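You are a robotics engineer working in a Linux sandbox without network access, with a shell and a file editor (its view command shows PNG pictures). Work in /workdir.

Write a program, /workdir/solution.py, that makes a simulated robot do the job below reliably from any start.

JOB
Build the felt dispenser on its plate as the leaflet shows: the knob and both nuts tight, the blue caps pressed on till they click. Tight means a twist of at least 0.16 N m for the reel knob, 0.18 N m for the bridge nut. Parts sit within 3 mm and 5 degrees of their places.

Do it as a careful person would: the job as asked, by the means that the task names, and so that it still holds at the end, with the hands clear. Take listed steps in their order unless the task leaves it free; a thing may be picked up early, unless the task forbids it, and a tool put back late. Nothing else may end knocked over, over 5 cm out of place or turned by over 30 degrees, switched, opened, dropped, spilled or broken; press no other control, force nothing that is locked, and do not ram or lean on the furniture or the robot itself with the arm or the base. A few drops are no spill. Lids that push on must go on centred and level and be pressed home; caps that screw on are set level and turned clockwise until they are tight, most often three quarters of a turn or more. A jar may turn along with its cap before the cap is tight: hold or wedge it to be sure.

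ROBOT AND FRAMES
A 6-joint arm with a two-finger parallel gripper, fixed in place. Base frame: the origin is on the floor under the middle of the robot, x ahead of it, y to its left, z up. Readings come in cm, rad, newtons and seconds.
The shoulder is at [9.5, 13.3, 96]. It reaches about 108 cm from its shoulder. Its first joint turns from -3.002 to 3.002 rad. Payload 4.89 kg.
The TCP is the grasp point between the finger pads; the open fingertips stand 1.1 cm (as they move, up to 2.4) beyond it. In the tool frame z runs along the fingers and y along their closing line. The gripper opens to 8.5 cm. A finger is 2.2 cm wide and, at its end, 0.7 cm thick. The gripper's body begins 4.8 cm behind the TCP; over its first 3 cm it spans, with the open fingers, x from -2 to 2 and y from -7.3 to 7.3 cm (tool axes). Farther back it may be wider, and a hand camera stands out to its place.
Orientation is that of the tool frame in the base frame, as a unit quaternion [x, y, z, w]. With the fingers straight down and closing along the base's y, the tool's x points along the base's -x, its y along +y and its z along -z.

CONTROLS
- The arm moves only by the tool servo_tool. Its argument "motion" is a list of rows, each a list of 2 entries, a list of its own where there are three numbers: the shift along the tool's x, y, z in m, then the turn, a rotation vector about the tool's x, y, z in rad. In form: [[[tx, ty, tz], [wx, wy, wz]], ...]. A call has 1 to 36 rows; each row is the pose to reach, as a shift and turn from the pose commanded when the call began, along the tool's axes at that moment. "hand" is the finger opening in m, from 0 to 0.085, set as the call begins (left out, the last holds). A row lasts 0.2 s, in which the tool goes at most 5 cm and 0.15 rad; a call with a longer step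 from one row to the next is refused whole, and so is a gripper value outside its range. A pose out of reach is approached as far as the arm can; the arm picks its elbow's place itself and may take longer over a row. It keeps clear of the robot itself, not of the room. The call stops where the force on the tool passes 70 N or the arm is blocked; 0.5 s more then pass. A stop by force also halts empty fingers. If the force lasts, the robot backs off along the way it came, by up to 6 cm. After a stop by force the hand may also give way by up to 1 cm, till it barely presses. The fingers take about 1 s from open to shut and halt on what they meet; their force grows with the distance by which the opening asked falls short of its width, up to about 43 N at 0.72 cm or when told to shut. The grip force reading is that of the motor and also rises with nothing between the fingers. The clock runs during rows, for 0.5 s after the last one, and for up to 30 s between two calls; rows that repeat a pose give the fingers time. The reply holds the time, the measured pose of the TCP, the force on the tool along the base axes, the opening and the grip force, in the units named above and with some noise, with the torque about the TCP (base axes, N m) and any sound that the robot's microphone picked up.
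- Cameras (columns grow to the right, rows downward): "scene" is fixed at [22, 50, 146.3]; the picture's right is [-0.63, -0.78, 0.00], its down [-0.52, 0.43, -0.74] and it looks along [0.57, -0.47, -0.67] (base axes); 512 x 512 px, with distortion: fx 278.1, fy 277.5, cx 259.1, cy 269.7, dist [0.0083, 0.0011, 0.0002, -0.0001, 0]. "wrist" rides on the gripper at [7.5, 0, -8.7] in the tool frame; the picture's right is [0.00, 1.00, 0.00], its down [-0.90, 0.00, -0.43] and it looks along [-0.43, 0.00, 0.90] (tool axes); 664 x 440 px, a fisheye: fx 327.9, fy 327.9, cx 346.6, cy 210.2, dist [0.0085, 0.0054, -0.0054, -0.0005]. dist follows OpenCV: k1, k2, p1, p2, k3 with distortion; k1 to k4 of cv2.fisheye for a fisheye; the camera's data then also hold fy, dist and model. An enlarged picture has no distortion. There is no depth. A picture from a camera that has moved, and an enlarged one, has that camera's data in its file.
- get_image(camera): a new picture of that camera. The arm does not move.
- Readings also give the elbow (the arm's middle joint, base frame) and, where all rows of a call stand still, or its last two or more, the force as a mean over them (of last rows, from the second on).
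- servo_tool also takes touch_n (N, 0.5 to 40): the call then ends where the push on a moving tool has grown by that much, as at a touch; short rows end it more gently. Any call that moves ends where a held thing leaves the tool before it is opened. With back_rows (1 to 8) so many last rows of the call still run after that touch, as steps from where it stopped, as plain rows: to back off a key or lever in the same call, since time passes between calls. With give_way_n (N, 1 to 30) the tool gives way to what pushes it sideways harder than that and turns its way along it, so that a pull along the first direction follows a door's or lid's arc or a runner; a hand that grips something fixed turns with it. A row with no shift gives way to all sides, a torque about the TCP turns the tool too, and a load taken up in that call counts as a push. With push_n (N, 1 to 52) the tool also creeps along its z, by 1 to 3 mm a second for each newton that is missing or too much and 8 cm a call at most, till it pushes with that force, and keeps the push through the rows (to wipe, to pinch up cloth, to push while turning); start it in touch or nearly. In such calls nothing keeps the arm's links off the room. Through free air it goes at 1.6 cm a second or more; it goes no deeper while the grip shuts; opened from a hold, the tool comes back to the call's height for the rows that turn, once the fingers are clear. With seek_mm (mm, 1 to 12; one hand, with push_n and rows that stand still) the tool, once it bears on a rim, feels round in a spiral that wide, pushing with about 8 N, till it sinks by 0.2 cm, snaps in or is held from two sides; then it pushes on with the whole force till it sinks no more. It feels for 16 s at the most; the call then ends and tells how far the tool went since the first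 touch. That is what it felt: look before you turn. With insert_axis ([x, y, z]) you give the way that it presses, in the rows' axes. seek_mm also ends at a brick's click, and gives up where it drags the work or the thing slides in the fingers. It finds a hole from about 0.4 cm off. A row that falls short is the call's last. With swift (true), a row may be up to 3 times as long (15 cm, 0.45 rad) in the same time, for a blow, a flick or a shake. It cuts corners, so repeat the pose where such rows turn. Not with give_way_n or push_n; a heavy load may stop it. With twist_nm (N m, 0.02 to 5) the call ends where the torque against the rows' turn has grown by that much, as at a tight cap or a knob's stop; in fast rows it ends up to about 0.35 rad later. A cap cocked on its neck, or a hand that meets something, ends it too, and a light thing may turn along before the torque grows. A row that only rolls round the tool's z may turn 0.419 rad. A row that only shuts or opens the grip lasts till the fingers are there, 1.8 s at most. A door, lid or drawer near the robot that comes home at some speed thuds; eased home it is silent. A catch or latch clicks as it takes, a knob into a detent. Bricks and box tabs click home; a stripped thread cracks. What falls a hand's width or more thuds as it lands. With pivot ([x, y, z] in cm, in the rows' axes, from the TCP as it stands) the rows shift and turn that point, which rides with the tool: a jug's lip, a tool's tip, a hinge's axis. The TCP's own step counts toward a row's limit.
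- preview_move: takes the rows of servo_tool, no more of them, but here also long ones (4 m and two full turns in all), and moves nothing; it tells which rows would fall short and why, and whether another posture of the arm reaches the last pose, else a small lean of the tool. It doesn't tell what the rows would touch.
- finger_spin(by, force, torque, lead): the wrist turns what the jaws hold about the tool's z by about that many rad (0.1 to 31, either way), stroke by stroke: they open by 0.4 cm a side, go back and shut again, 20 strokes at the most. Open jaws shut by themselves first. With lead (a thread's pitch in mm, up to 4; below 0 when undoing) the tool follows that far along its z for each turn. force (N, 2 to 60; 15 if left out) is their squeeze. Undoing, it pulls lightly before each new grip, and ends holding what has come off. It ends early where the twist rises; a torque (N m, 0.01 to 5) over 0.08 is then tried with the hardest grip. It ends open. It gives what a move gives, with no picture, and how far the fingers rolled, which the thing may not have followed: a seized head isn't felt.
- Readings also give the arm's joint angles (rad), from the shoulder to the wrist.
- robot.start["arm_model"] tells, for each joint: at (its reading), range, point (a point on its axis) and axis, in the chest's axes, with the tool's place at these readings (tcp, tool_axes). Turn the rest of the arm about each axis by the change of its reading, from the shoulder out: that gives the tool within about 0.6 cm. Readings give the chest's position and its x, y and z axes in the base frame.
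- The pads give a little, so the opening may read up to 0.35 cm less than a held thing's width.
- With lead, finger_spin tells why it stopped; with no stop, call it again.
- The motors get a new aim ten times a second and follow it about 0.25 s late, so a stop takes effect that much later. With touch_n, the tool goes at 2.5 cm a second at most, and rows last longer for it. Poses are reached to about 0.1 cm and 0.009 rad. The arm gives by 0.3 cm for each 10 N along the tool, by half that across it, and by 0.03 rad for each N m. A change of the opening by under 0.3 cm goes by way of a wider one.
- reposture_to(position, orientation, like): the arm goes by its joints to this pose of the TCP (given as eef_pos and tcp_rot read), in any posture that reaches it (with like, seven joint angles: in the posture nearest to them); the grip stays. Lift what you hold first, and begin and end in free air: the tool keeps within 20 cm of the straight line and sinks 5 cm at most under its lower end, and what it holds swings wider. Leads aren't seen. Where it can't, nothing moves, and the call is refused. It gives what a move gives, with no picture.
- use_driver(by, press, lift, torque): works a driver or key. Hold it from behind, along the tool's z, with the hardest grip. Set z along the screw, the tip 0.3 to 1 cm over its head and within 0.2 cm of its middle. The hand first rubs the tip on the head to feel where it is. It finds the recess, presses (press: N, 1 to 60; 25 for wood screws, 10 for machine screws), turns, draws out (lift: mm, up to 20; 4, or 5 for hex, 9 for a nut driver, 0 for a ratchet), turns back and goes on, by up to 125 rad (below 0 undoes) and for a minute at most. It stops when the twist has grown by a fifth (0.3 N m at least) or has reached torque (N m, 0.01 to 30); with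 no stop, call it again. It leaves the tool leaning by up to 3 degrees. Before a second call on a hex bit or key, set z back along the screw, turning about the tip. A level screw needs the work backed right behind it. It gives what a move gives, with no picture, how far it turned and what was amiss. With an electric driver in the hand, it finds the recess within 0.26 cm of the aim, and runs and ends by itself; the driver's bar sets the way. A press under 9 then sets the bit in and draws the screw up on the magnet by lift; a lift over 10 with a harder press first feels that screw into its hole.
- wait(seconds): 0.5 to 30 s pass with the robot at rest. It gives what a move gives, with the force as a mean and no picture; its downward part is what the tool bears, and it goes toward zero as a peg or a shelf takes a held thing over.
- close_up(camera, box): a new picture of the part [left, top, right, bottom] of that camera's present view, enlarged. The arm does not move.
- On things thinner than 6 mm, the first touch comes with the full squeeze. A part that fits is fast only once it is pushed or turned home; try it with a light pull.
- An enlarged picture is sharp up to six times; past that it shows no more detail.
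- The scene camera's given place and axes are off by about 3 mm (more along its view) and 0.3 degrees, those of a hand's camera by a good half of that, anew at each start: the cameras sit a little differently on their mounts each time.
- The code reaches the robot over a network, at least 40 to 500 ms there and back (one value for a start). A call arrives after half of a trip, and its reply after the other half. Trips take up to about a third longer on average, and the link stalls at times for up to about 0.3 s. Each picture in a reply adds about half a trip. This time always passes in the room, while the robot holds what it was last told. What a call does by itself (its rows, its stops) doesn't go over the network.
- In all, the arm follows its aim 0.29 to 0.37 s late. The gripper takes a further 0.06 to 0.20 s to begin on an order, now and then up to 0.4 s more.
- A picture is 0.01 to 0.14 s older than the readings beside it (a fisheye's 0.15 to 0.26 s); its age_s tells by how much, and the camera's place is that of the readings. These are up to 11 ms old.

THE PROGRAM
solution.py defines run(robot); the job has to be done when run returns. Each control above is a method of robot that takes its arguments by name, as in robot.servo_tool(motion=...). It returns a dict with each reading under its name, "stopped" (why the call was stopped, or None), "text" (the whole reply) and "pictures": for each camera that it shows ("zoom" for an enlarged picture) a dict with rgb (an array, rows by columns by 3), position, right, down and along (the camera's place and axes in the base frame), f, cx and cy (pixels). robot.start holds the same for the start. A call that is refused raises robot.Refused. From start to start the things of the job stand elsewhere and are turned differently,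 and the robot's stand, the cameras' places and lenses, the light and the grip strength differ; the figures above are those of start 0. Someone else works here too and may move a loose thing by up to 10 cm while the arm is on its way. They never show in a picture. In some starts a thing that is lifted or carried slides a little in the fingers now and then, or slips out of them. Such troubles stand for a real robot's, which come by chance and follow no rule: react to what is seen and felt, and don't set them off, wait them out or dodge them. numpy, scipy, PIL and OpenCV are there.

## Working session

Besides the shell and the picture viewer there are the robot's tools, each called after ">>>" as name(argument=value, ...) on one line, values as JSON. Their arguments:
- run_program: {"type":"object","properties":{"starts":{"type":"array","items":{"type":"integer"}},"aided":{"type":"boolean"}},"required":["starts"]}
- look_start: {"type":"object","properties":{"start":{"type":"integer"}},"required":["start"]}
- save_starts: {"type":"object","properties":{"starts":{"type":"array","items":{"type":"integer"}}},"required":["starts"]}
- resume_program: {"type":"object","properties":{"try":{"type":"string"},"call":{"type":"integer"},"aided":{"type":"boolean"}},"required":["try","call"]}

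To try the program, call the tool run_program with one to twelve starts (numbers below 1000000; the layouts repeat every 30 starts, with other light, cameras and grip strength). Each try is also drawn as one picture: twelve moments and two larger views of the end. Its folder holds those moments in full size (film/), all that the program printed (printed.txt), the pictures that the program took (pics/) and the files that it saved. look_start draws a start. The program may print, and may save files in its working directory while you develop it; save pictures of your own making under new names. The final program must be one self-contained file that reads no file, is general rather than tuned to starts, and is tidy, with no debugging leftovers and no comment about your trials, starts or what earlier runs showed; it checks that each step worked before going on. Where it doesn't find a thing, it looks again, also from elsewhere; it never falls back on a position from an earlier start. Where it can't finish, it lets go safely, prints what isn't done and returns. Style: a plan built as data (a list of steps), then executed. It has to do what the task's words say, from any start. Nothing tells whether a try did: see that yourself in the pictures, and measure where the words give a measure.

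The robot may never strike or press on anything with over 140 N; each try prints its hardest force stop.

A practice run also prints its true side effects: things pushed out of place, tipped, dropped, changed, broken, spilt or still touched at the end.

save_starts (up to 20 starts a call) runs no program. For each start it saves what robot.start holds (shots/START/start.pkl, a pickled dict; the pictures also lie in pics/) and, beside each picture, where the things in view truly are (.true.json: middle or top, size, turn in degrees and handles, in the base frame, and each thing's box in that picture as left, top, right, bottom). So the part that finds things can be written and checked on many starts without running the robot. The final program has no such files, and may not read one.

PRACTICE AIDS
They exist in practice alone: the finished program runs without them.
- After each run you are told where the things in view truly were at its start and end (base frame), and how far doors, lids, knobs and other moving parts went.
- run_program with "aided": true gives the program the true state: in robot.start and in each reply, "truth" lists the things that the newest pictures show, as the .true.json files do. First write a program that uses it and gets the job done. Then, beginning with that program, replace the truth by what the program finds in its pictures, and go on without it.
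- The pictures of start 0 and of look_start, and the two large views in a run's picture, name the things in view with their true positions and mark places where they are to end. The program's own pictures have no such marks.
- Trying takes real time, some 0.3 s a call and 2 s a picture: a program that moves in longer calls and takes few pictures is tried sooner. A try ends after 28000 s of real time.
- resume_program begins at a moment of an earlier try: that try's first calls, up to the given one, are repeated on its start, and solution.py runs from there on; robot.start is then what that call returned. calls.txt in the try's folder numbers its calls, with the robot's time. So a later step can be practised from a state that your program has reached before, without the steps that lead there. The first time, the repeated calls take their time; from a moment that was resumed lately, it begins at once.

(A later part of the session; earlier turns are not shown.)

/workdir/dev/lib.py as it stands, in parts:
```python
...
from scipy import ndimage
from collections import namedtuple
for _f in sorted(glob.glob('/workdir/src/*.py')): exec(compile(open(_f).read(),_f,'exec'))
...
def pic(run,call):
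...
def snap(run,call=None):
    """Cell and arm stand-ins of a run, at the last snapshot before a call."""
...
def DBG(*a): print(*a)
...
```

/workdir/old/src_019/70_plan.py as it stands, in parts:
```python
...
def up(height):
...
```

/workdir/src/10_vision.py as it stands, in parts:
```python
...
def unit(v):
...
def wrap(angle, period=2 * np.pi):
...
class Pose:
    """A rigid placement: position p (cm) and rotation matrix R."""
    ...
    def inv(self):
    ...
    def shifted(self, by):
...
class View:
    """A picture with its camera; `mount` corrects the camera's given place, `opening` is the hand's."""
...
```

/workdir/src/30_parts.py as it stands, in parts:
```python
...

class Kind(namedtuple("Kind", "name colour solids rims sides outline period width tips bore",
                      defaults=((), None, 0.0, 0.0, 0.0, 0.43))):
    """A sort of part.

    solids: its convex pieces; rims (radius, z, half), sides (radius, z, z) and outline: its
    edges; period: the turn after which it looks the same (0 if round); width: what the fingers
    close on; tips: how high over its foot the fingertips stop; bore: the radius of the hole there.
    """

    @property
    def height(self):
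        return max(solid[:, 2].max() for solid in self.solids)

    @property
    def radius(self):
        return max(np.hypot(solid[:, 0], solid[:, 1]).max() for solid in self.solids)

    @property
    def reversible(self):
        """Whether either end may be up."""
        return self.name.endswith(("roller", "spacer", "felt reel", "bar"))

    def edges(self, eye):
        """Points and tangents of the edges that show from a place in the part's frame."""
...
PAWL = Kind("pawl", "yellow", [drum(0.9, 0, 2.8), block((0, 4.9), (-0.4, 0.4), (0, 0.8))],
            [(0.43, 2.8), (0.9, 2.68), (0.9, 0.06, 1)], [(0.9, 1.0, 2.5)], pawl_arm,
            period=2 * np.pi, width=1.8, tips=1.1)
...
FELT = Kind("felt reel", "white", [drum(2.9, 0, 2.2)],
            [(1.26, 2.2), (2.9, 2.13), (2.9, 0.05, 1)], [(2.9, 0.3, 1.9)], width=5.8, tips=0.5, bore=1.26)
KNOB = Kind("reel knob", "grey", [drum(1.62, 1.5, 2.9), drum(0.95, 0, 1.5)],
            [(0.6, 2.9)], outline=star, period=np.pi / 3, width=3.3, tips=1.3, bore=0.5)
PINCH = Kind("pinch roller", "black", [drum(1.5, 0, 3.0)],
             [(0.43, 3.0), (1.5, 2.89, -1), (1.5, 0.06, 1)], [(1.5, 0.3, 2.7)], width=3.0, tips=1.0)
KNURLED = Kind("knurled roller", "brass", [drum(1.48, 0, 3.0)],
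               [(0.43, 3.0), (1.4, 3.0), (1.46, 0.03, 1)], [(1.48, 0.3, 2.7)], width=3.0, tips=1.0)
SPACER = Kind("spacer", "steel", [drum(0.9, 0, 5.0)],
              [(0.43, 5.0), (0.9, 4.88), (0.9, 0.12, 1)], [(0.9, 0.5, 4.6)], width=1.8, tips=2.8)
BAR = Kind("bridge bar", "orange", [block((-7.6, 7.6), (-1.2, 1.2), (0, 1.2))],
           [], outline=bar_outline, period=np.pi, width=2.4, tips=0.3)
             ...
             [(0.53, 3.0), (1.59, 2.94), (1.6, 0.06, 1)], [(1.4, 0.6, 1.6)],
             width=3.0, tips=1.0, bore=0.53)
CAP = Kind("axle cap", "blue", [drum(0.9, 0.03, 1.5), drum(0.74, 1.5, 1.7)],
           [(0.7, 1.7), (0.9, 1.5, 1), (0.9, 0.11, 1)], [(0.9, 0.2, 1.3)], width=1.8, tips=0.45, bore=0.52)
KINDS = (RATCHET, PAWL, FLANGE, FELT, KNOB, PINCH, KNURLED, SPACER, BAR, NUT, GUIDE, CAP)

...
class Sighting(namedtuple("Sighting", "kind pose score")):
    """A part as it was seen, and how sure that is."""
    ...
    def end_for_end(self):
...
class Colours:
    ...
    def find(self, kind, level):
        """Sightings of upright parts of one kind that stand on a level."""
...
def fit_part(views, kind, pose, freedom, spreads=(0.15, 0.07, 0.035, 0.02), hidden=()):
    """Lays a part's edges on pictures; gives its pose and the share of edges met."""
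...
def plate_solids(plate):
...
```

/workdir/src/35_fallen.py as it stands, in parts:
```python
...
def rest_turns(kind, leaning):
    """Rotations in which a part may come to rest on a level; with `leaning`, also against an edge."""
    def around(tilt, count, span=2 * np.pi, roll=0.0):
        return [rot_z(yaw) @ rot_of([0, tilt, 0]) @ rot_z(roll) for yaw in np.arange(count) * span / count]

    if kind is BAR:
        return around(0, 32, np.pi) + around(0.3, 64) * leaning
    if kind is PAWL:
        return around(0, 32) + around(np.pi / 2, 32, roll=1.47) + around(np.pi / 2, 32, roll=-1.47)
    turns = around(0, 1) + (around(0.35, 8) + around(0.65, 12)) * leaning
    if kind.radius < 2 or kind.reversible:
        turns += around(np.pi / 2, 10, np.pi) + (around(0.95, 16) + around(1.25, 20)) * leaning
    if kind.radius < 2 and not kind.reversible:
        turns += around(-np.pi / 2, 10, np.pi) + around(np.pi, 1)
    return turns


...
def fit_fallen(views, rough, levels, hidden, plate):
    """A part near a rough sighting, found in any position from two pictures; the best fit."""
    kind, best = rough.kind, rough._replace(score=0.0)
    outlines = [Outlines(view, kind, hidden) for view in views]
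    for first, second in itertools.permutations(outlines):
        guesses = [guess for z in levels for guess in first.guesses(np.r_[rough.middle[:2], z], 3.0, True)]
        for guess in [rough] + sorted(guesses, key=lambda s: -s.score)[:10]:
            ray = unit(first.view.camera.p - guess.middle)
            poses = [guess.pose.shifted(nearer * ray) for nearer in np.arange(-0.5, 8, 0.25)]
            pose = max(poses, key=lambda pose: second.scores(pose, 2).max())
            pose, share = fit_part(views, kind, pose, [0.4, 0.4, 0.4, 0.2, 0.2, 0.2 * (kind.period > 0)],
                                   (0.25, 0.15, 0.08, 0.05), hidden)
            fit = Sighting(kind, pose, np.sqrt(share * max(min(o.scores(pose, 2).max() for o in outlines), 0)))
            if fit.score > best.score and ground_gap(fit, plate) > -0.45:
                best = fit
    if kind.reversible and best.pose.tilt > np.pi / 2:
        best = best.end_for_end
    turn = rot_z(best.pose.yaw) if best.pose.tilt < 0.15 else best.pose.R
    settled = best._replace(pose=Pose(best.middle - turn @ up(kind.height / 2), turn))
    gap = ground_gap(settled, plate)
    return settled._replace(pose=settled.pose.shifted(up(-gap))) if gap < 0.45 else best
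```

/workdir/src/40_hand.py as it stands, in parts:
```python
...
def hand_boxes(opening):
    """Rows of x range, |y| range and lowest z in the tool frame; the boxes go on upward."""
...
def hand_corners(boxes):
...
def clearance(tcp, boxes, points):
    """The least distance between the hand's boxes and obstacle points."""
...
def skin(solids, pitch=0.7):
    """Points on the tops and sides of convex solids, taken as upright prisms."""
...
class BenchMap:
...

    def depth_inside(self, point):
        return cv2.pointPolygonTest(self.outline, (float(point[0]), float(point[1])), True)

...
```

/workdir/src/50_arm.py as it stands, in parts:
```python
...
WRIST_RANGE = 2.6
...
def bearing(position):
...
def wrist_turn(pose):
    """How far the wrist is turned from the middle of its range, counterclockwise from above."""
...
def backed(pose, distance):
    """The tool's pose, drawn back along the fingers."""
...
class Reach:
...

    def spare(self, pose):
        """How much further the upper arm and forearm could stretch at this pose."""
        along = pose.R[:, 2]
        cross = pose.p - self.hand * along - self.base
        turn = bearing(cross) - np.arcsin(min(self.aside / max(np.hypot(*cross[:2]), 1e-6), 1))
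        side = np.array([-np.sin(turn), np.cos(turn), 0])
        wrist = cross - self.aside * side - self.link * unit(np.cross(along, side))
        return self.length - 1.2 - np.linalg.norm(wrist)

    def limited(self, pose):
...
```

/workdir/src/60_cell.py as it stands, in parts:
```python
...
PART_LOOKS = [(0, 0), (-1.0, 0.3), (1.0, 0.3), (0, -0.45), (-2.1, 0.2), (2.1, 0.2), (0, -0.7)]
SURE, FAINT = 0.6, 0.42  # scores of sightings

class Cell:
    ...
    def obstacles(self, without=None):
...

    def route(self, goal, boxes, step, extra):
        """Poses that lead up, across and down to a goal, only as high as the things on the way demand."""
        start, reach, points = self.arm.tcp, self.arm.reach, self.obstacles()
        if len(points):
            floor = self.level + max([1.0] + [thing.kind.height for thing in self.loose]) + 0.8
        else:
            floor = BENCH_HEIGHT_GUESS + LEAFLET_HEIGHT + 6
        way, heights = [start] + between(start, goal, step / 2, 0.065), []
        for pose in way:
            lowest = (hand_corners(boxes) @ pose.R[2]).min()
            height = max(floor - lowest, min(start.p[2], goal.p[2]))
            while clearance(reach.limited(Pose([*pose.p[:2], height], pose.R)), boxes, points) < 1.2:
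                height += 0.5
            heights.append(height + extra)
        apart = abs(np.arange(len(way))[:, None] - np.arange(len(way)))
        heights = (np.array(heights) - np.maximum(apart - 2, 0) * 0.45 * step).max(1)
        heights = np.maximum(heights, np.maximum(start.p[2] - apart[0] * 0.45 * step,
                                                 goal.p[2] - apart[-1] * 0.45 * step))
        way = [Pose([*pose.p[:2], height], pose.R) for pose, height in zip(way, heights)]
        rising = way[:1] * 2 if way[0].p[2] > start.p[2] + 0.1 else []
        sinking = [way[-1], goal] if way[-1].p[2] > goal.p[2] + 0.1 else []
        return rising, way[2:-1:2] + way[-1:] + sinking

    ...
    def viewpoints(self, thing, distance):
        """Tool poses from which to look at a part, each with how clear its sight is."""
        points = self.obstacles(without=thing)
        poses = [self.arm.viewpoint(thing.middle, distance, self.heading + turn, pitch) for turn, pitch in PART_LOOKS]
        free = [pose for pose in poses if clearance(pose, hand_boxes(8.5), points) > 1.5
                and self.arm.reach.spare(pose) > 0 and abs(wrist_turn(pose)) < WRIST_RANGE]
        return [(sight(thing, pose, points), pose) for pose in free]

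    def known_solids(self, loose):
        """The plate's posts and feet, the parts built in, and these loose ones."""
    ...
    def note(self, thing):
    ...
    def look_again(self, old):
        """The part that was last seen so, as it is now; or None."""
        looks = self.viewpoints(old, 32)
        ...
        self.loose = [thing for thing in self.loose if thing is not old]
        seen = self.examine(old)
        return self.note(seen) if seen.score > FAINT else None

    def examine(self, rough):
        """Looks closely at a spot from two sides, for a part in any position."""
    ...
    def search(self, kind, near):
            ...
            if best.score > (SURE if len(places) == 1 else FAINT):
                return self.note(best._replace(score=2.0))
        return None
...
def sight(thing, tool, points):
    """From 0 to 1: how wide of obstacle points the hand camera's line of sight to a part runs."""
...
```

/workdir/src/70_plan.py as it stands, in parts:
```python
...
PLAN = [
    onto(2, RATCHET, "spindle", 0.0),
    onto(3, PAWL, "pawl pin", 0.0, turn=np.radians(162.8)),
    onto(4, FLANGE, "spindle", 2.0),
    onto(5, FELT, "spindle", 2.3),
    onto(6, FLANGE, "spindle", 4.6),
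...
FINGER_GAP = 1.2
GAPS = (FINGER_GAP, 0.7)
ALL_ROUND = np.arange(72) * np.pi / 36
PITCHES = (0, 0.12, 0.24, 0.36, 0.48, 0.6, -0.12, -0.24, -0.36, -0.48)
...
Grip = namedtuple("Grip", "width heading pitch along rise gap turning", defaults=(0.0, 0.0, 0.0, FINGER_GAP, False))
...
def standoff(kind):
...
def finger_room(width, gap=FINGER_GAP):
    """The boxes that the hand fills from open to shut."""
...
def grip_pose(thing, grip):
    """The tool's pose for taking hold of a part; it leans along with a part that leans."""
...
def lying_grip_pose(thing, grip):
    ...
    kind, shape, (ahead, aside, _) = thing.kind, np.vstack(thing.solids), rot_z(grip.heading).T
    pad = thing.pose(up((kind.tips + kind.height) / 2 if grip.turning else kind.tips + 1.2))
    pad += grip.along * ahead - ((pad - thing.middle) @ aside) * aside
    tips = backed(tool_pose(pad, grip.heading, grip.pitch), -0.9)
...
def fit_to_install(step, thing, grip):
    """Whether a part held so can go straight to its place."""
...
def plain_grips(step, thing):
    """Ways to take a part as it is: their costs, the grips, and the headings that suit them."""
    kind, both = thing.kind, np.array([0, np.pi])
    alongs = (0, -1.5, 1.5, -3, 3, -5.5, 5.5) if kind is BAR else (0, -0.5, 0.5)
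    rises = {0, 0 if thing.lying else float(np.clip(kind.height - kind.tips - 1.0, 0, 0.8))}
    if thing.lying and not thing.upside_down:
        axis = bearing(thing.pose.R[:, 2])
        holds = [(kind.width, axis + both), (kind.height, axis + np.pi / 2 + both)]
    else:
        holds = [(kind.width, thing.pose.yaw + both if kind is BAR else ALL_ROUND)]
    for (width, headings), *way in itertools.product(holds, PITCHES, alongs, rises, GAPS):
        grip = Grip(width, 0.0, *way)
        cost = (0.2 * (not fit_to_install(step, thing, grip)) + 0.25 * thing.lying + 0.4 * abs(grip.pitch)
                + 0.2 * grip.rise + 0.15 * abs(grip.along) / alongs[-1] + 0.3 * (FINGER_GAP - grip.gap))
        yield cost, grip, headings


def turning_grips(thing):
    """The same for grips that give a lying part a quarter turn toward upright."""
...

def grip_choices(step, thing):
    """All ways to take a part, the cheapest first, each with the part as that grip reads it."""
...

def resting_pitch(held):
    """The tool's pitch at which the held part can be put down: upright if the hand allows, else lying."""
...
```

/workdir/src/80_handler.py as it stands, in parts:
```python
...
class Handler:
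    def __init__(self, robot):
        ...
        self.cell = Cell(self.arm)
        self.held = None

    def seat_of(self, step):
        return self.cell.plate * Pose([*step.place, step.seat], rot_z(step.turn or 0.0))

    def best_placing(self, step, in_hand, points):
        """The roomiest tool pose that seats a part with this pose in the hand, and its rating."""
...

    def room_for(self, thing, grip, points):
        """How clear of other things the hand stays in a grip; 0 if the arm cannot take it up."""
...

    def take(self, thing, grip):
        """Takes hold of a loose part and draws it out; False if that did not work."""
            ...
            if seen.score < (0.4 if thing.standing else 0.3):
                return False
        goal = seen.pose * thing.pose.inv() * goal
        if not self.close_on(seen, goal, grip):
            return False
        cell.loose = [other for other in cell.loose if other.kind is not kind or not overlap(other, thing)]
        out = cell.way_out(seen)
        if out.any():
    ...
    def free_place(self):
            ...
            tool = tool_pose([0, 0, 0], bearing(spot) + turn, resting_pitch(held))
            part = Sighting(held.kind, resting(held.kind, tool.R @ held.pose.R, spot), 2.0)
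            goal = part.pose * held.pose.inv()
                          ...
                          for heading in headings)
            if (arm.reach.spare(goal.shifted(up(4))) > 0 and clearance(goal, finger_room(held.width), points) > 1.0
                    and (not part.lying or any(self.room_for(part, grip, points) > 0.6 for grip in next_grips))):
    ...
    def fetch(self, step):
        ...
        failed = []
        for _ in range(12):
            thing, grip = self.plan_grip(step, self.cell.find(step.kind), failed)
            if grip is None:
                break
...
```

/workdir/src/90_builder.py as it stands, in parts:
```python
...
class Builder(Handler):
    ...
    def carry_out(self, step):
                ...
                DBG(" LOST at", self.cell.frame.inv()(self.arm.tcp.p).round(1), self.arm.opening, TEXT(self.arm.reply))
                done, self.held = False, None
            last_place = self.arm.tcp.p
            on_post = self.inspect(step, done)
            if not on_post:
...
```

```bash
cd /workdir && mkdir -p old/src_022 && cp src/*.py old/src_022/ && python3 - <<'EOF'
def sub(f,a,b):
    s=open(f).read(); assert s.count(a)==1,(f,a,s.count(a)); open(f,'w').write(s.replace(a,b))
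P='src/30_parts.py'
sub(P,'''"name colour solids rims sides outline period width tips bore",
                      defaults=((), None, 0.0, 0.0, 0.0, 0.43))):''','''"name colour solids rims sides outline period width tips bore ends",
                      defaults=((), None, 0.0, 0.0, 0.0, 0.43, None))):''')
sub(P,'''    close on; tips: how high over its foot the fingertips stop; bore: the radius of the hole there.
''','''    close on; tips: how high over its foot the fingertips stop; bore: the radius of the hole there;
    ends: if top and foot look nearly alike, the radii of the rims on each.
''')
sub(P,'''    @property
    def reversible(self):
        """Whether either end may be up."""
        return self.name.endswith(("roller", "spacer", "felt reel", "bar"))

''','')
sub(P,'''[(2.9, 0.3, 1.9)], width=5.8, tips=0.5, bore=1.26)''','''[(2.9, 0.3, 1.9)],
            width=5.8, tips=0.5, bore=1.26, ends=((1.26, 2.83), (1.34, 2.86)))''')
sub(P,'''[(1.5, 0.3, 2.7)], width=3.0, tips=1.0)''','''[(1.5, 0.3, 2.7)],
             width=3.0, tips=1.0, ends=((0.43, 1.4), (0.51, 1.46)))''')
sub(P,'''[(1.48, 0.3, 2.7)], width=3.0, tips=1.0)''','''[(1.48, 0.3, 2.7)],
               width=3.0, tips=1.0, ends=((0.43, 1.4), (1.47,)))''')
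sub(P,'''[(0.9, 0.5, 4.6)], width=1.8, tips=2.8)''','''[(0.9, 0.5, 4.6)],
              width=1.8, tips=2.8, ends=((0.43, 0.8), (0.51, 0.86)))''')
sub(P,'''             width=3.0, tips=1.0, bore=0.53)''','''             width=3.0, tips=1.0, bore=0.53, ends=((0.53, 1.55), (0.61, 1.56)))''')
sub(P,'''[(0.9, 0.2, 1.3)], width=1.8, tips=0.45, bore=0.52)''','''[(0.9, 0.2, 1.3)],
           width=1.8, tips=0.45, bore=0.4, ends=((0.7,), (0.41, 0.8)))''')

F='src/35_fallen.py'
sub(F,'''    if kind.radius < 2 or kind.reversible:''','''    if kind.radius < 2 or kind.ends:''')
sub(F,'''    if kind.radius < 2 and not kind.reversible:''','''    if kind.radius < 2 and not kind.ends:''')
sub(F,'''    if kind.reversible and best.pose.tilt > np.pi / 2:''','''    if kind.ends and best.pose.tilt > np.pi / 2:''')
open(F,'a').write('''

def shows_foot(view, thing):
    """Whether the end that was taken for a part's top has the countersunk bore of its foot."""
    kind, pose = thing.kind, thing.pose
    if not kind.ends or unit(view.camera.p - pose(up(kind.height))) @ pose.R[:, 2] < 0.7:
        return False
    top, foot = (fit_part([view], kind._replace(rims=[(radius, kind.height) for radius in radii], sides=()),
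                          pose, [0.1, 0.1, 0.03, 0, 0, 0], (0.05, 0.025, 0.012))[1] for radii in kind.ends)
    DBG(" ends", round(top, 2), round(foot, 2))
    return foot > max(0.72 * top, 0.48)
''')

A='src/50_arm.py'
sub(A,'''    def spare(self, pose):
        """How much further the upper arm and forearm could stretch at this pose."""
        along''','''    def wrist(self, pose):
        """Where the forearm ends at this pose of the tool."""
        along''')
sub(A,'''        wrist = cross - self.aside * side - self.link * unit(np.cross(along, side))
        return self.length - 1.2 - np.linalg.norm(wrist)
''','''        return self.base + cross - self.aside * side - self.link * unit(np.cross(along, side))

    def spare(self, pose):
        """How much further the upper arm and forearm could stretch at this pose."""
        return self.length - 1.2 - np.linalg.norm(self.wrist(pose) - self.base)
''')

C='src/60_cell.py'
sub(C,'''SURE, FAINT = 0.6, 0.42  # scores of sightings''','''KNOWN, SURE, FAINT = 2.0, 0.6, 0.42  # scores of sightings''')
sub(C,'best._replace(score=2.0)','best._replace(score=KNOWN)')
sub(C,'''    def route(self, goal''','''    def allows(self, pose):
        """Whether the arm can take up a pose; it must not lean out past the bench's ends, where walls may be."""
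        reach, (left, right) = self.arm.reach, self.bench.ends
        leans_out = pose.R[2, 2] > -0.98 and not left + 3 < self.frame.inv()(reach.wrist(pose))[0] < right - 3
        return reach.spare(pose) > 0 and abs(wrist_turn(pose)) < WRIST_RANGE and not leans_out

    def route(self, goal''')
sub(C,'''        free = [pose for pose in poses if clearance(pose, hand_boxes(8.5), points) > 1.5
                and self.arm.reach.spare(pose) > 0 and abs(wrist_turn(pose)) < WRIST_RANGE]
        return [(sight(thing, pose, points), pose) for pose in free]
''','''        return [(sight(thing, pose, points), pose) for pose in poses
                if self.allows(pose) and clearance(pose, hand_boxes(8.5), points) > 1.5]
''')
sub(C,'''        seen = self.examine(old)
        return''','''        seen = self.examine(old)
        if seen.kind.ends and seen.pose.R[:, 2] @ old.pose.R[:, 2] < -0.5:
            seen = seen.end_for_end
        return''')

H='src/40_hand.py'
sub(H,'''    def depth_inside(self, point):''','''    @property
    def ends(self):
        """How far the bench goes to the left and to the right."""
        along = (self.outline[:, 0] - self.frame.p[:2]) @ self.frame.R[:2, 0]
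        return along.min(), along.max()

    def depth_inside(self, point):''')

G='src/70_plan.py'
sub(G,'''    pad = thing.pose(up((kind.tips + kind.height) / 2 if grip.turning else kind.tips + 1.2))
''','''    pad = thing.pose(up(kind.height / 2 + (kind.tips / 2 if grip.turning else 0.9 * (kind is PAWL))))
''')
sub(G,'''    alongs = (0, -1.5, 1.5, -3, 3, -5.5, 5.5) if kind is BAR else (0, -0.5, 0.5)
''','''    alongs = (0, -1.5, 1.5, -3, 3, -5.5, 5.5) if kind is BAR else (0, -0.5, 0.5)
    if kind is SPACER and thing.lying:
        alongs = (0, -0.8, 0.8, -1.6, 1.6)
''')
sub(G,'''        holds = [(kind.width, axis + both), (kind.height, axis + np.pi / 2 + both)]
    else:
        holds = [(kind.width, thing.pose.yaw + both if kind is BAR else ALL_ROUND)]
    for (width, headings), *way in itertools.product(holds, PITCHES, alongs, rises, GAPS):
        grip = Grip(width, 0.0, *way)
        cost = (0.2 * (not fit_to_install(step, thing, grip)) + 0.25 * thing.lying + 0.4 * abs(grip.pitch)
                + 0.2 * grip.rise + 0.15 * abs(grip.along) / alongs[-1] + 0.3 * (FINGER_GAP - grip.gap))
        yield cost, grip, headings
''','''        holds = [(kind.width, axis + both, alongs), (kind.height, axis + np.pi / 2 + both, (0, -0.5, 0.5))]
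    else:
        holds = [(kind.width, thing.pose.yaw + both if kind is BAR else ALL_ROUND, alongs)]
    for width, headings, alongs in holds:
        for way in itertools.product(PITCHES, alongs, rises, GAPS):
            grip = Grip(width, 0.0, *way)
            cost = (0.2 * (not fit_to_install(step, thing, grip)) + 0.25 * thing.lying + 0.4 * abs(grip.pitch)
                    + 0.2 * grip.rise + 0.15 * abs(grip.along) / alongs[-1] + 0.3 * (FINGER_GAP - grip.gap))
            yield cost, grip, headings
''')
s=open(G).read(); i=s.index('def grip_choices'); j=s.index('def resting_pitch'); open(G,'w').write(s[:i]+s[j:])

D='src/80_handler.py'
s=open(D).read(); i=s.index('    def room_for'); j=s.index('    def take(')
s=s[:i]+'''    def room_for(self, thing, grip, points, slack=0.0):
        """How clear of other things a hand, slimmer by `slack`, stays in a grip; 0 if the arm cannot take it up."""
        pose, boxes = grip_pose(thing, grip), finger_room(grip.width, grip.gap)
        if (grip.pitch < -0.5 and abs(wrist_turn(pose)) > 1.7
                or not all(self.cell.allows(pose.shifted(up(z))) for z in (0, 3))
                or pose(hand_corners(boxes))[:, 2].min() < self.cell.level + 0.12):
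            return 0.0
        boxes = boxes + slack * np.array([1, -1, 0, -1, -1])
        room = clearance(pose, boxes, points)
        if room > 0.1 and (grip.pitch or not thing.standing):
            start = backed(pose, standoff(thing.kind))
            room = min([room] + [clearance(start.shifted(up(z)), boxes, points) for z in (2, 4, 6)])
        return room

    def plan_grip(self, step, thing, failed, slack=0.0):
        """The plainest grip that leaves the hand room, unlike those that have failed; or None."""
        all_points = self.cell.obstacles(without=thing)
        points = all_points[np.hypot(*(all_points - thing.middle)[:, :2].T) < 35]
        best = (-9, None)
        for cost, way, headings in sorted([*turning_grips(thing), *plain_grips(step, thing)], key=lambda c: c[0]):
            if best[0] > 0.5 - cost:
                break
            for heading in headings:
                grip = way._replace(heading=heading)
                rating = 0.6 - cost - 0.03 * abs(wrap(heading - bearing(thing.middle)))
                rating -= 0.6 * sum(old.pitch == grip.pitch and abs(wrap(old.heading - heading)) < 0.3 for old in failed)
                if thing.kind is KNOB and thing.standing:
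                    rating += 0.04 * np.cos(6 * (heading - thing.pose.yaw)) - 0.04
                room = self.room_for(thing, grip, points, slack) if rating > best[0] else 0.0
                rating += min(room - 0.6, 0)
                if room > 0.1 and rating > best[0] and thing.kind is PAWL and fit_to_install(step, thing, grip):
                    arm_in_sight = np.cos(heading - thing.pose.yaw) < -0.6
                    in_hand = grip_pose(thing, grip).inv() * thing.pose
                    rating += self.best_placing(step, in_hand, all_points)[0] - 0.6 + 0.25 * arm_in_sight
                if room > 0.1 and rating > best[0]:
                    best = (rating, grip)
        DBG("grip", thing.kind.name, self.cell.plate.inv()(thing.middle)[:2].round(1), round(best[0] - 2 * slack, 2), best[1] and np.round(best[1], 2), "" if thing.standing else "TILT %.1f" % thing.pose.tilt)
        return best[1]

'''+s[j:]
open(D,'w').write(s)
sub(D,'''        self.held = None

    def seat_of''','''        self.held = None
        self.turnovers = Counter()  # how often a part that has fallen may yet be turned over

    def seat_of''')
sub(D,'''                return False
        goal = seen.pose''','''                return False
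            if self.turnovers[kind.name] and shows_foot(view, seen):
                self.turnovers[kind.name] -= 1
                cell.note(seen.end_for_end._replace(score=KNOWN))
                return False
        goal = seen.pose''')
sub(D,'''tool.R @ held.pose.R, spot), 2.0)''','''tool.R @ held.pose.R, spot), KNOWN)''')
sub(D,'''            if (arm.reach.spare(goal.shifted(up(4))) > 0 and clearance''','''            if (cell.allows(goal.shifted(up(4))) and clearance''')
sub(D,'''        for _ in range(12):
            thing, grip = self.plan_grip(step, self.cell.find(step.kind), failed)
''','''        for _ in range(16):
            thing = self.cell.find(step.kind)
            grip = self.plan_grip(step, thing, failed) or self.plan_grip(step, thing, failed, slack=0.45)
''')
sub('src/90_builder.py','''                done, self.held = False, None
''','''                done, self.held = False, None
                self.turnovers[step.kind.name] = 2
''')
sub('src/00_head.py','from collections import namedtuple','from collections import Counter, namedtuple')
EOF
grep -n "reversible\|grip_choices" src/*.py; cat > dev/k8.py <<'EOF'
exec(open('/workdir/dev/lib.py').read())
import time
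for run,call,kind,at,turn in (('022_start2',590,CAP,[9.7,1.1,0],None),('022_start21',800,CAP,[9.5,.5,0],None),('022_start12',790,CAP,[-3.2,.7,0],1),('022_start6',1130,CAP,[19.7,-2.8,-3],0),('021_start58',200,SPACER,[12.6,12.3,-3],-1)):
    b=snap(run,call); c=b.cell; b.turnovers=Counter(); c.fixed=np.vstack([skin(plate_solids(c.plate)),c.leaflet])
    if turn is None: t=Sighting(kind,Pose(c.plate(at)),1)
    else:
        V=[View(pic(run,k),b.arm.mount) for k in {1:(792,794),0:(1140,1142),-1:(177,179)}[turn]]
        t=fit_fallen(V,Sighting(kind,Pose(c.plate(at)),0),[c.plate(at)[2]],c.known_solids([]),c.plate)
    step=[s for s in PLAN if s.kind is kind][0]; t0=time.time()
    b.plan_grip(step,t,[]) or b.plan_grip(step,t,[],.45); print('  ',round(time.time()-t0,1),np.round(c.bench.ends))
EOF
python3 dev/k8.py
```

```text
grip axle cap [9.7 1.1] -9.0 None 
grip axle cap [9.7 1.1] -0.54 [1.8  1.22 0.   0.   0.   1.2  0.  ] 
   5.0 [-66.  64.]
grip axle cap [9.5 0.5] -9.0 None 
grip axle cap [9.5 0.5] -0.54 [1.8  1.22 0.   0.   0.   1.2  0.  ] 
   3.9 [-65.  66.]
grip axle cap [-3.3  0.7] -9.0 None TILT 1.5
grip axle cap [-3.3  0.7] -1.13 [ 1.8  -1.11 -0.12  0.5   0.    1.2   0.  ] TILT 1.5
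   0.3 [-65.  66.]
grip axle cap [19.7 -2.8] -0.03 [ 1.8  -1.36  0.   -0.5   0.    1.2   0.  ] TILT 1.5
   0.0 [-65.  65.]
grip spacer [12.6 12.4] -0.01 [1.8  5.96 0.   0.   0.   1.2  0.  ] TILT 1.1
   0.0 [-65.  65.]
```

```bash
cd /workdir && wc -l src/*.py dev/dbg.py dev/e3.py && cat dev/mk.sh
```

```text
   15 src/00_head.py
  175 src/10_vision.py
  122 src/20_plate.py
  321 src/30_parts.py
  118 src/35_fallen.py
  112 src/40_hand.py
  178 src/50_arm.py
  307 src/60_cell.py
  124 src/70_plan.py
  186 src/80_handler.py
  214 src/90_builder.py
   48 dev/dbg.py
   45 dev/e3.py
 1965 total
#!/bin/bash
cat /workdir/src/*.py "$@" > /workdir/solution.py
python3 -m py_compile /workdir/solution.py
```

```bash
cd /workdir && cat src/00_head.py src/10_vision.py src/20_plate.py
```

```text
"""Builds the felt dispenser on its plate, in the order of the leaflet.

Lengths are in cm and angles in rad, in the robot's base frame unless said otherwise.
"""
import itertools
import re
from collections import Counter, namedtuple

import cv2
import numpy as np
from scipy import ndimage
from scipy.spatial import cKDTree
from scipy.spatial.transform import Rotation


# --------------------------------------------------------------------------
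# Pictures and edge fitting
# --------------------------------------------------------------------------

def unit(v):
    return v / np.maximum(np.linalg.norm(v, axis=-1, keepdims=True), 1e-12)


def up(height):
    return np.array([0, 0, height], float)


def wrap(angle, period=2 * np.pi):
    return (angle + period / 2) % period - period / 2


def rot_z(angle):
    return Rotation.from_euler("z", angle).as_matrix()


def rot_of(vector):
    return Rotation.from_rotvec(vector).as_matrix()


class Pose:
    """A rigid placement: position p (cm) and rotation matrix R."""

    def __init__(self, p, R=None):
        self.p = np.array(p, float)
        self.R = np.eye(3) if R is None else np.array(R, float)

    def __call__(self, points):
        return np.asarray(points, float) @ self.R.T + self.p

    def __mul__(self, other):
        return Pose(self(other.p), self.R @ other.R)

    def inv(self):
        return Pose(-self.R.T @ self.p, self.R.T)

    def nudged(self, step):
        """Shifted by step[:3] and turned by step[3:], both in its own axes."""
        return self * Pose(step[:3], rot_of(step[3:]))

    def shifted(self, by):
        return Pose(self.p + by, self.R)

    @property
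    def yaw(self):
        return float(np.arctan2(self.R[1, 0], self.R[0, 0]))

    @property
    def tilt(self):
        return float(np.arccos(np.clip(self.R[2, 2], -1, 1)))


class View:
    """A picture with its camera; `mount` corrects the camera's given place, `opening` is the hand's."""

    def __init__(self, picture, mount=None, opening=8.5):
        self.picture, self.opening = picture, opening
        self.rgb = np.asarray(picture["rgb"])
        axes = np.array([picture["right"], picture["down"], picture["along"]], float).T
        self.given = Pose(picture["position"], Rotation.from_matrix(axes).as_matrix())
        self.camera = self.given if mount is None else self.given * mount
        self.f = float(picture["f"])
        self.log = np.log(cv2.GaussianBlur(self.rgb.astype(np.float32), (0, 0), 0.8) + 10)

    def project(self, points, camera=None):
        camera = camera or self.camera
        x, y, z = np.moveaxis((np.asarray(points, float) - camera.p) @ camera.R, -1, 0)
        k = self.picture.get("dist")
        if self.picture.get("model") == "fisheye":
            r = np.hypot(x, y) + 1e-9
            t = np.arctan2(r, z)
            gain = t * (1 + k[0] * t**2 + k[1] * t**4 + k[2] * t**6 + k[3] * t**8) / r
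        else:
            gain = 1 / np.maximum(z, 1e-3)
            if k is not None:
                r2 = np.minimum((x * x + y * y) * gain**2, 9.0)
                gain = gain * (1 + k[0] * r2 + k[1] * r2**2)
        return np.stack([x * gain * self.f + self.picture["cx"],
                         y * gain * self.picture.get("fy", self.f) + self.picture["cy"]], -1)

    def inside(self, uv, margin=1.0):
        size = np.array(self.rgb.shape[1::-1]) - 1
        return np.all((uv >= margin) & (uv <= size - margin), -1)

    def px_per_cm(self, point):
        return self.f / max((np.asarray(point) - self.camera.p) @ self.camera.R[:, 2], 1.0)


def sample(image, uv):
    """Bilinear values of an image at pixel places of any shape."""
    flat = np.clip(uv.reshape(-1, 2), -5, 5000).astype(np.float32)
    count = len(flat)
    grid = np.zeros((-(-max(count, 1) // 1024) * 1024, 2), np.float32)
    grid[:count] = flat
    out = cv2.remap(image, grid.reshape(-1, 1024, 2), None, cv2.INTER_LINEAR,
                    borderMode=cv2.BORDER_REPLICATE)
    return out.reshape((-1,) + image.shape[2:])[:count].reshape(uv.shape[:-1] + image.shape[2:])


def rim(eye, r, z, half=0, at=(0, 0), count=36):
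    """Points and tangents of a level circle: all, its near (1) or its far (-1) half."""
    facing = np.arctan2(eye[1] - at[1], eye[0] - at[0])
    if half:
        t = facing + (half < 0) * np.pi + np.linspace(-1.3, 1.3, count // 2)
    else:
        t = facing + np.arange(count) * 2 * np.pi / count
    c, s = np.cos(t), np.sin(t)
    return np.c_[at[0] + r * c, at[1] + r * s, z + 0 * t, -s, c, 0 * t]


def flanks(eye, r, z0, z1, at=(0, 0), count=8):
    """Points and tangents of the two outlines of an upright cylinder."""
    away = np.hypot(eye[0] - at[0], eye[1] - at[1])
    if away < 2 * r + 0.12 * max(eye[2] - z1, 0):
        return np.zeros((0, 6))
    facing = np.arctan2(eye[1] - at[1], eye[0] - at[0])
    side = np.repeat([1.0, -1.0], count)
    t = facing + side * np.arccos(r / away)
    z = np.tile(np.linspace(z0, z1, count), 2)
    return np.c_[at[0] + r * np.cos(t), at[1] + r * np.sin(t), z, 0 * t, 0 * t, side]


def line(a, b, count):
    a, b = np.array(a, float), np.array(b, float)
    t = (np.arange(count)[:, None] + 0.5) / count
    return np.c_[a + t * (b - a), np.tile(unit(b - a), (count, 1))]


def find_edges(view, points, tangents, reach):
    """Across each model edge: its pixel, its normal, and the picture's edges along that."""
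    uv = view.project(points)
    along = unit(view.project(points + 0.01 * tangents) - uv)
    normal = np.c_[along[:, 1], -along[:, 0]]
    steps = np.arange(-int(reach) - 2, int(reach) + 3.0)
    grid = (uv[:, None, None] + steps[None, :, None, None] * normal[:, None, None]
            + np.array([-2.0, 0.0, 2.0])[None, None, :, None] * along[:, None, None])
    colour = sample(view.log, grid).mean(2)
    slope = (colour[:, 2:] - colour[:, :-2]) / 2
    grey = slope.mean(-1, keepdims=True)
    strength = np.sqrt(grey[..., 0]**2 + 3 * ((slope - grey)**2).sum(-1))
    left, mid, right = strength[:, :-2], strength[:, 1:-1], strength[:, 2:]
    peak = (mid > left) & (mid >= right) & view.inside(grid[:, 2:-2, 1], 3)
    place = steps[2:-2] + 0.5 * (left - right) / np.minimum(left - 2 * mid + right, -1e-6)
    weight = peak * np.clip((mid - 0.008) / 0.05, 0, 1) * np.sqrt(mid / (mid.max(1, keepdims=True) + 1e-6))
    return uv, normal, np.where(peak, place, 0), weight


def settle(jacobian, place, weight, scale, prior, start, spreads):
    """The step that lays model edges on picture edges, with ever stricter matching."""
    step = np.zeros(jacobian.shape[1])
    for spread in spreads:
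        sigma = np.maximum(spread * scale, 0.9)
        for _ in range(3):
            near = weight * np.exp(-0.5 * ((place - (jacobian @ step)[:, None]) / sigma[:, None])**2)
            total = near.sum(1)
            aim = (near * place).sum(1) / (total + 1e-9)
            w = total / (total + 0.1) / sigma**2
            normal = jacobian.T @ (jacobian * w[:, None]) + np.diag(prior**-2.0)
            step = np.linalg.solve(normal, jacobian.T @ (w * aim) - start / prior**2)
    return step, np.minimum(near.max(1) * 2, 1)


def pixel_jacobian(view, points, normal, pose, of_camera=False):
    """How far edge points move across their edges for each nudge of the object or camera."""
    base = view.project(pose(points))
    columns = []
    for nudge in np.eye(6) * 1e-4:
        moved = (view.project(pose(points), view.camera.nudged(nudge)) if of_camera
                 else view.project(pose.nudged(nudge)(points)))
        columns.append(((moved - base) * normal).sum(1) / 1e-4)
    return np.array(columns).T
# --------------------------------------------------------------------------
# The plate. Its frame: origin in the middle of its top, x to the right and
# y to the back as the leaflet draws it.
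# --------------------------------------------------------------------------

BENCH_HEIGHT_GUESS = 74.0
PLATE_HALF = (14.37, 8.39)
PLATE_ABOVE_BENCH = 3.0
COLLAR_RADIUS, COLLAR_HEIGHT = 0.78, 1.9

Post = namedtuple("Post", "at radius height collar")
POSTS = {
    "spindle": Post((-8.5, 0.0), 0.6, 8.1, False),
    "pawl pin": Post((-2.7, -4.8), 0.4, 2.0, False),
    "stop pin": Post((-6.19, -4.59), 0.28, 0.9, False),
    "front axle": Post((5.5, -1.65), 0.4, 5.8, True),
    "rear axle": Post((5.5, 1.65), 0.4, 5.8, True),
    "front stud": Post((5.5, -6.2), 0.4, 7.4, False),
    "rear stud": Post((5.5, 6.2), 0.4, 7.4, False),
    "rear guide axle": Post((-0.5, 5.0), 0.5, 5.8, True),
    "right guide axle": Post((11.8, -2.0), 0.5, 5.8, True),
}


def plate_edges(eye):
    w, d = PLATE_HALF
    corners = np.array([(-w, -d, 0), (w, -d, 0), (w, d, 0), (-w, d, 0)])
    edges = []
    for a, b in zip(corners, np.roll(corners, -1, 0)):
        if np.cross(b - a, eye - a)[2] > 0:
            edges.append(line(a, b, 20))
    for post in POSTS.values():
        if post.collar:
            edges += [flanks(eye, COLLAR_RADIUS, 0.2, COLLAR_HEIGHT - 0.2, post.at, 6),
                      rim(eye, COLLAR_RADIUS, 0, 1, post.at, 20),
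                      rim(eye, COLLAR_RADIUS, COLLAR_HEIGHT, -1, post.at, 12),
                      flanks(eye, post.radius, 2.9, 4.6, post.at, 5)]
        else:
            edges.append(flanks(eye, post.radius, 0.12 * post.height, 0.75 * post.height,
                                post.at, int(3 + post.height)))
    return np.vstack(edges)


def greenness(log):
    return log[..., 1] - (log[..., 0] + log[..., 2]) / 2


def bench_colour(view):
    """The logarithm of the bench's colour in a picture, or None if it shows no bench."""
    log = view.log[::3, ::3].reshape(-1, 3)
    green = log[(abs(greenness(log) - 0.16) < 0.06) & (abs(log[:, 0] - log[:, 2]) < 0.35)]
    return np.median(green, 0) if len(green) > 200 else None


def map_from_above(view, frame, half, cell):
    """A picture laid onto the x-y plane of a frame: colours, what is seen, and the cells' places."""
    x, y = np.meshgrid(np.arange(-half[0], half[0], cell), np.arange(-half[1], half[1], cell))
    points = frame(np.stack([x, y, 0 * x], -1))
    uv = view.project(points)
    return sample(view.log, uv), view.inside(uv), points


def find_bench(view):
    """The middle of what a picture shows of the green bench top, or None."""
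    log, seen, points = map_from_above(view, Pose([0, 0, BENCH_HEIGHT_GUESS]), (130, 130), 1.0)
    green = seen & (greenness(log) > 0.09) & (log[..., 1] - log[..., 0] > 0)
    labels, count = ndimage.label(ndimage.binary_opening(green, iterations=2))
    if not count:
        return None
    sizes = np.bincount(labels.ravel())[1:]
    return points[labels == sizes.argmax() + 1].mean(0) if sizes.max() > 500 else None


def find_plate(view, near):
    """The pose of a plate-sized grey patch with bench all around it, or None."""
    bench = bench_colour(view)
    if bench is None:
        return None
    cell = 0.5
    frame = Pose([near[0], near[1], BENCH_HEIGHT_GUESS + PLATE_ABOVE_BENCH])
    log, seen, points = map_from_above(view, frame, (60, 60), cell)
    log = log - bench
    green = (seen & (greenness(log) > -0.07)).astype(np.float32)
    grey = (seen & (abs(greenness(log) + 0.15) < 0.07) & (abs(log.mean(-1)) < 0.6)).astype(np.float32)
    x, y = np.meshgrid(*[np.arange(-22, 22.1, cell)] * 2)
    best = (0.0, None)
    for yaw in np.radians(np.arange(0, 180, 2.0)):
        u, v = x * np.cos(yaw) + y * np.sin(yaw), y * np.cos(yaw) - x * np.sin(yaw)
        out = np.maximum(abs(u) - PLATE_HALF[0], abs(v) - PLATE_HALF[1])
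        inner, outer = (out < 0).astype(np.float32), ((out > 0) & (out < 3.5)).astype(np.float32)
        score = (cv2.filter2D(grey, -1, inner / inner.sum())
                 * cv2.filter2D(green, -1, outer / outer.sum()))
        if score.max() > best[0]:
            best = (score.max(), Pose(points.reshape(-1, 3)[score.argmax()], rot_z(yaw)))
    return best[1] if best[0] > 0.35 else None


def fit_plate(pictures, plate, mount, spreads, with_mount):
    """Refines the plate's pose, and the hand camera's mount; also gives the share of edges met."""
    views = [View(picture) for picture in pictures]
    prior = np.array([3, 3, 3, 1e-6, 1e-6, 0.2] + ([0.17] * 3 + [0.003] * 3 if with_mount else [1e-6] * 6))
    share = 0.0
    for spread in spreads:
        parts = []
        for view in views:
            view.camera = view.given * mount
            edges = plate_edges(plate.inv()(view.camera.p))
            edges = edges[view.inside(view.project(plate(edges[:, :3])), 3)]
            if len(edges) < 10:
                continue
            scale = view.px_per_cm(plate.p)
            _, normal, place, weight = find_edges(view, plate(edges[:, :3]), edges[:, 3:] @ plate.R.T,
                                                  max(4, 2.5 * spread * 30))
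            jacobian = np.c_[pixel_jacobian(view, edges[:, :3], normal, plate),
                             pixel_jacobian(view, edges[:, :3], normal, plate, of_camera=True)]
            parts.append((jacobian, place, weight, np.full(len(edges), scale)))
        if not parts:
            return plate, mount, 0.0
        start = np.r_[np.zeros(6), mount.p, Rotation.from_matrix(mount.R).as_rotvec()] * with_mount
        step, met = settle(*map(np.concatenate, zip(*parts)), prior, start, [spread, spread / 2])
        plate, mount, share = plate.nudged(step[:6]), mount.nudged(step[6:]), met.mean()
    return plate, mount, share
```

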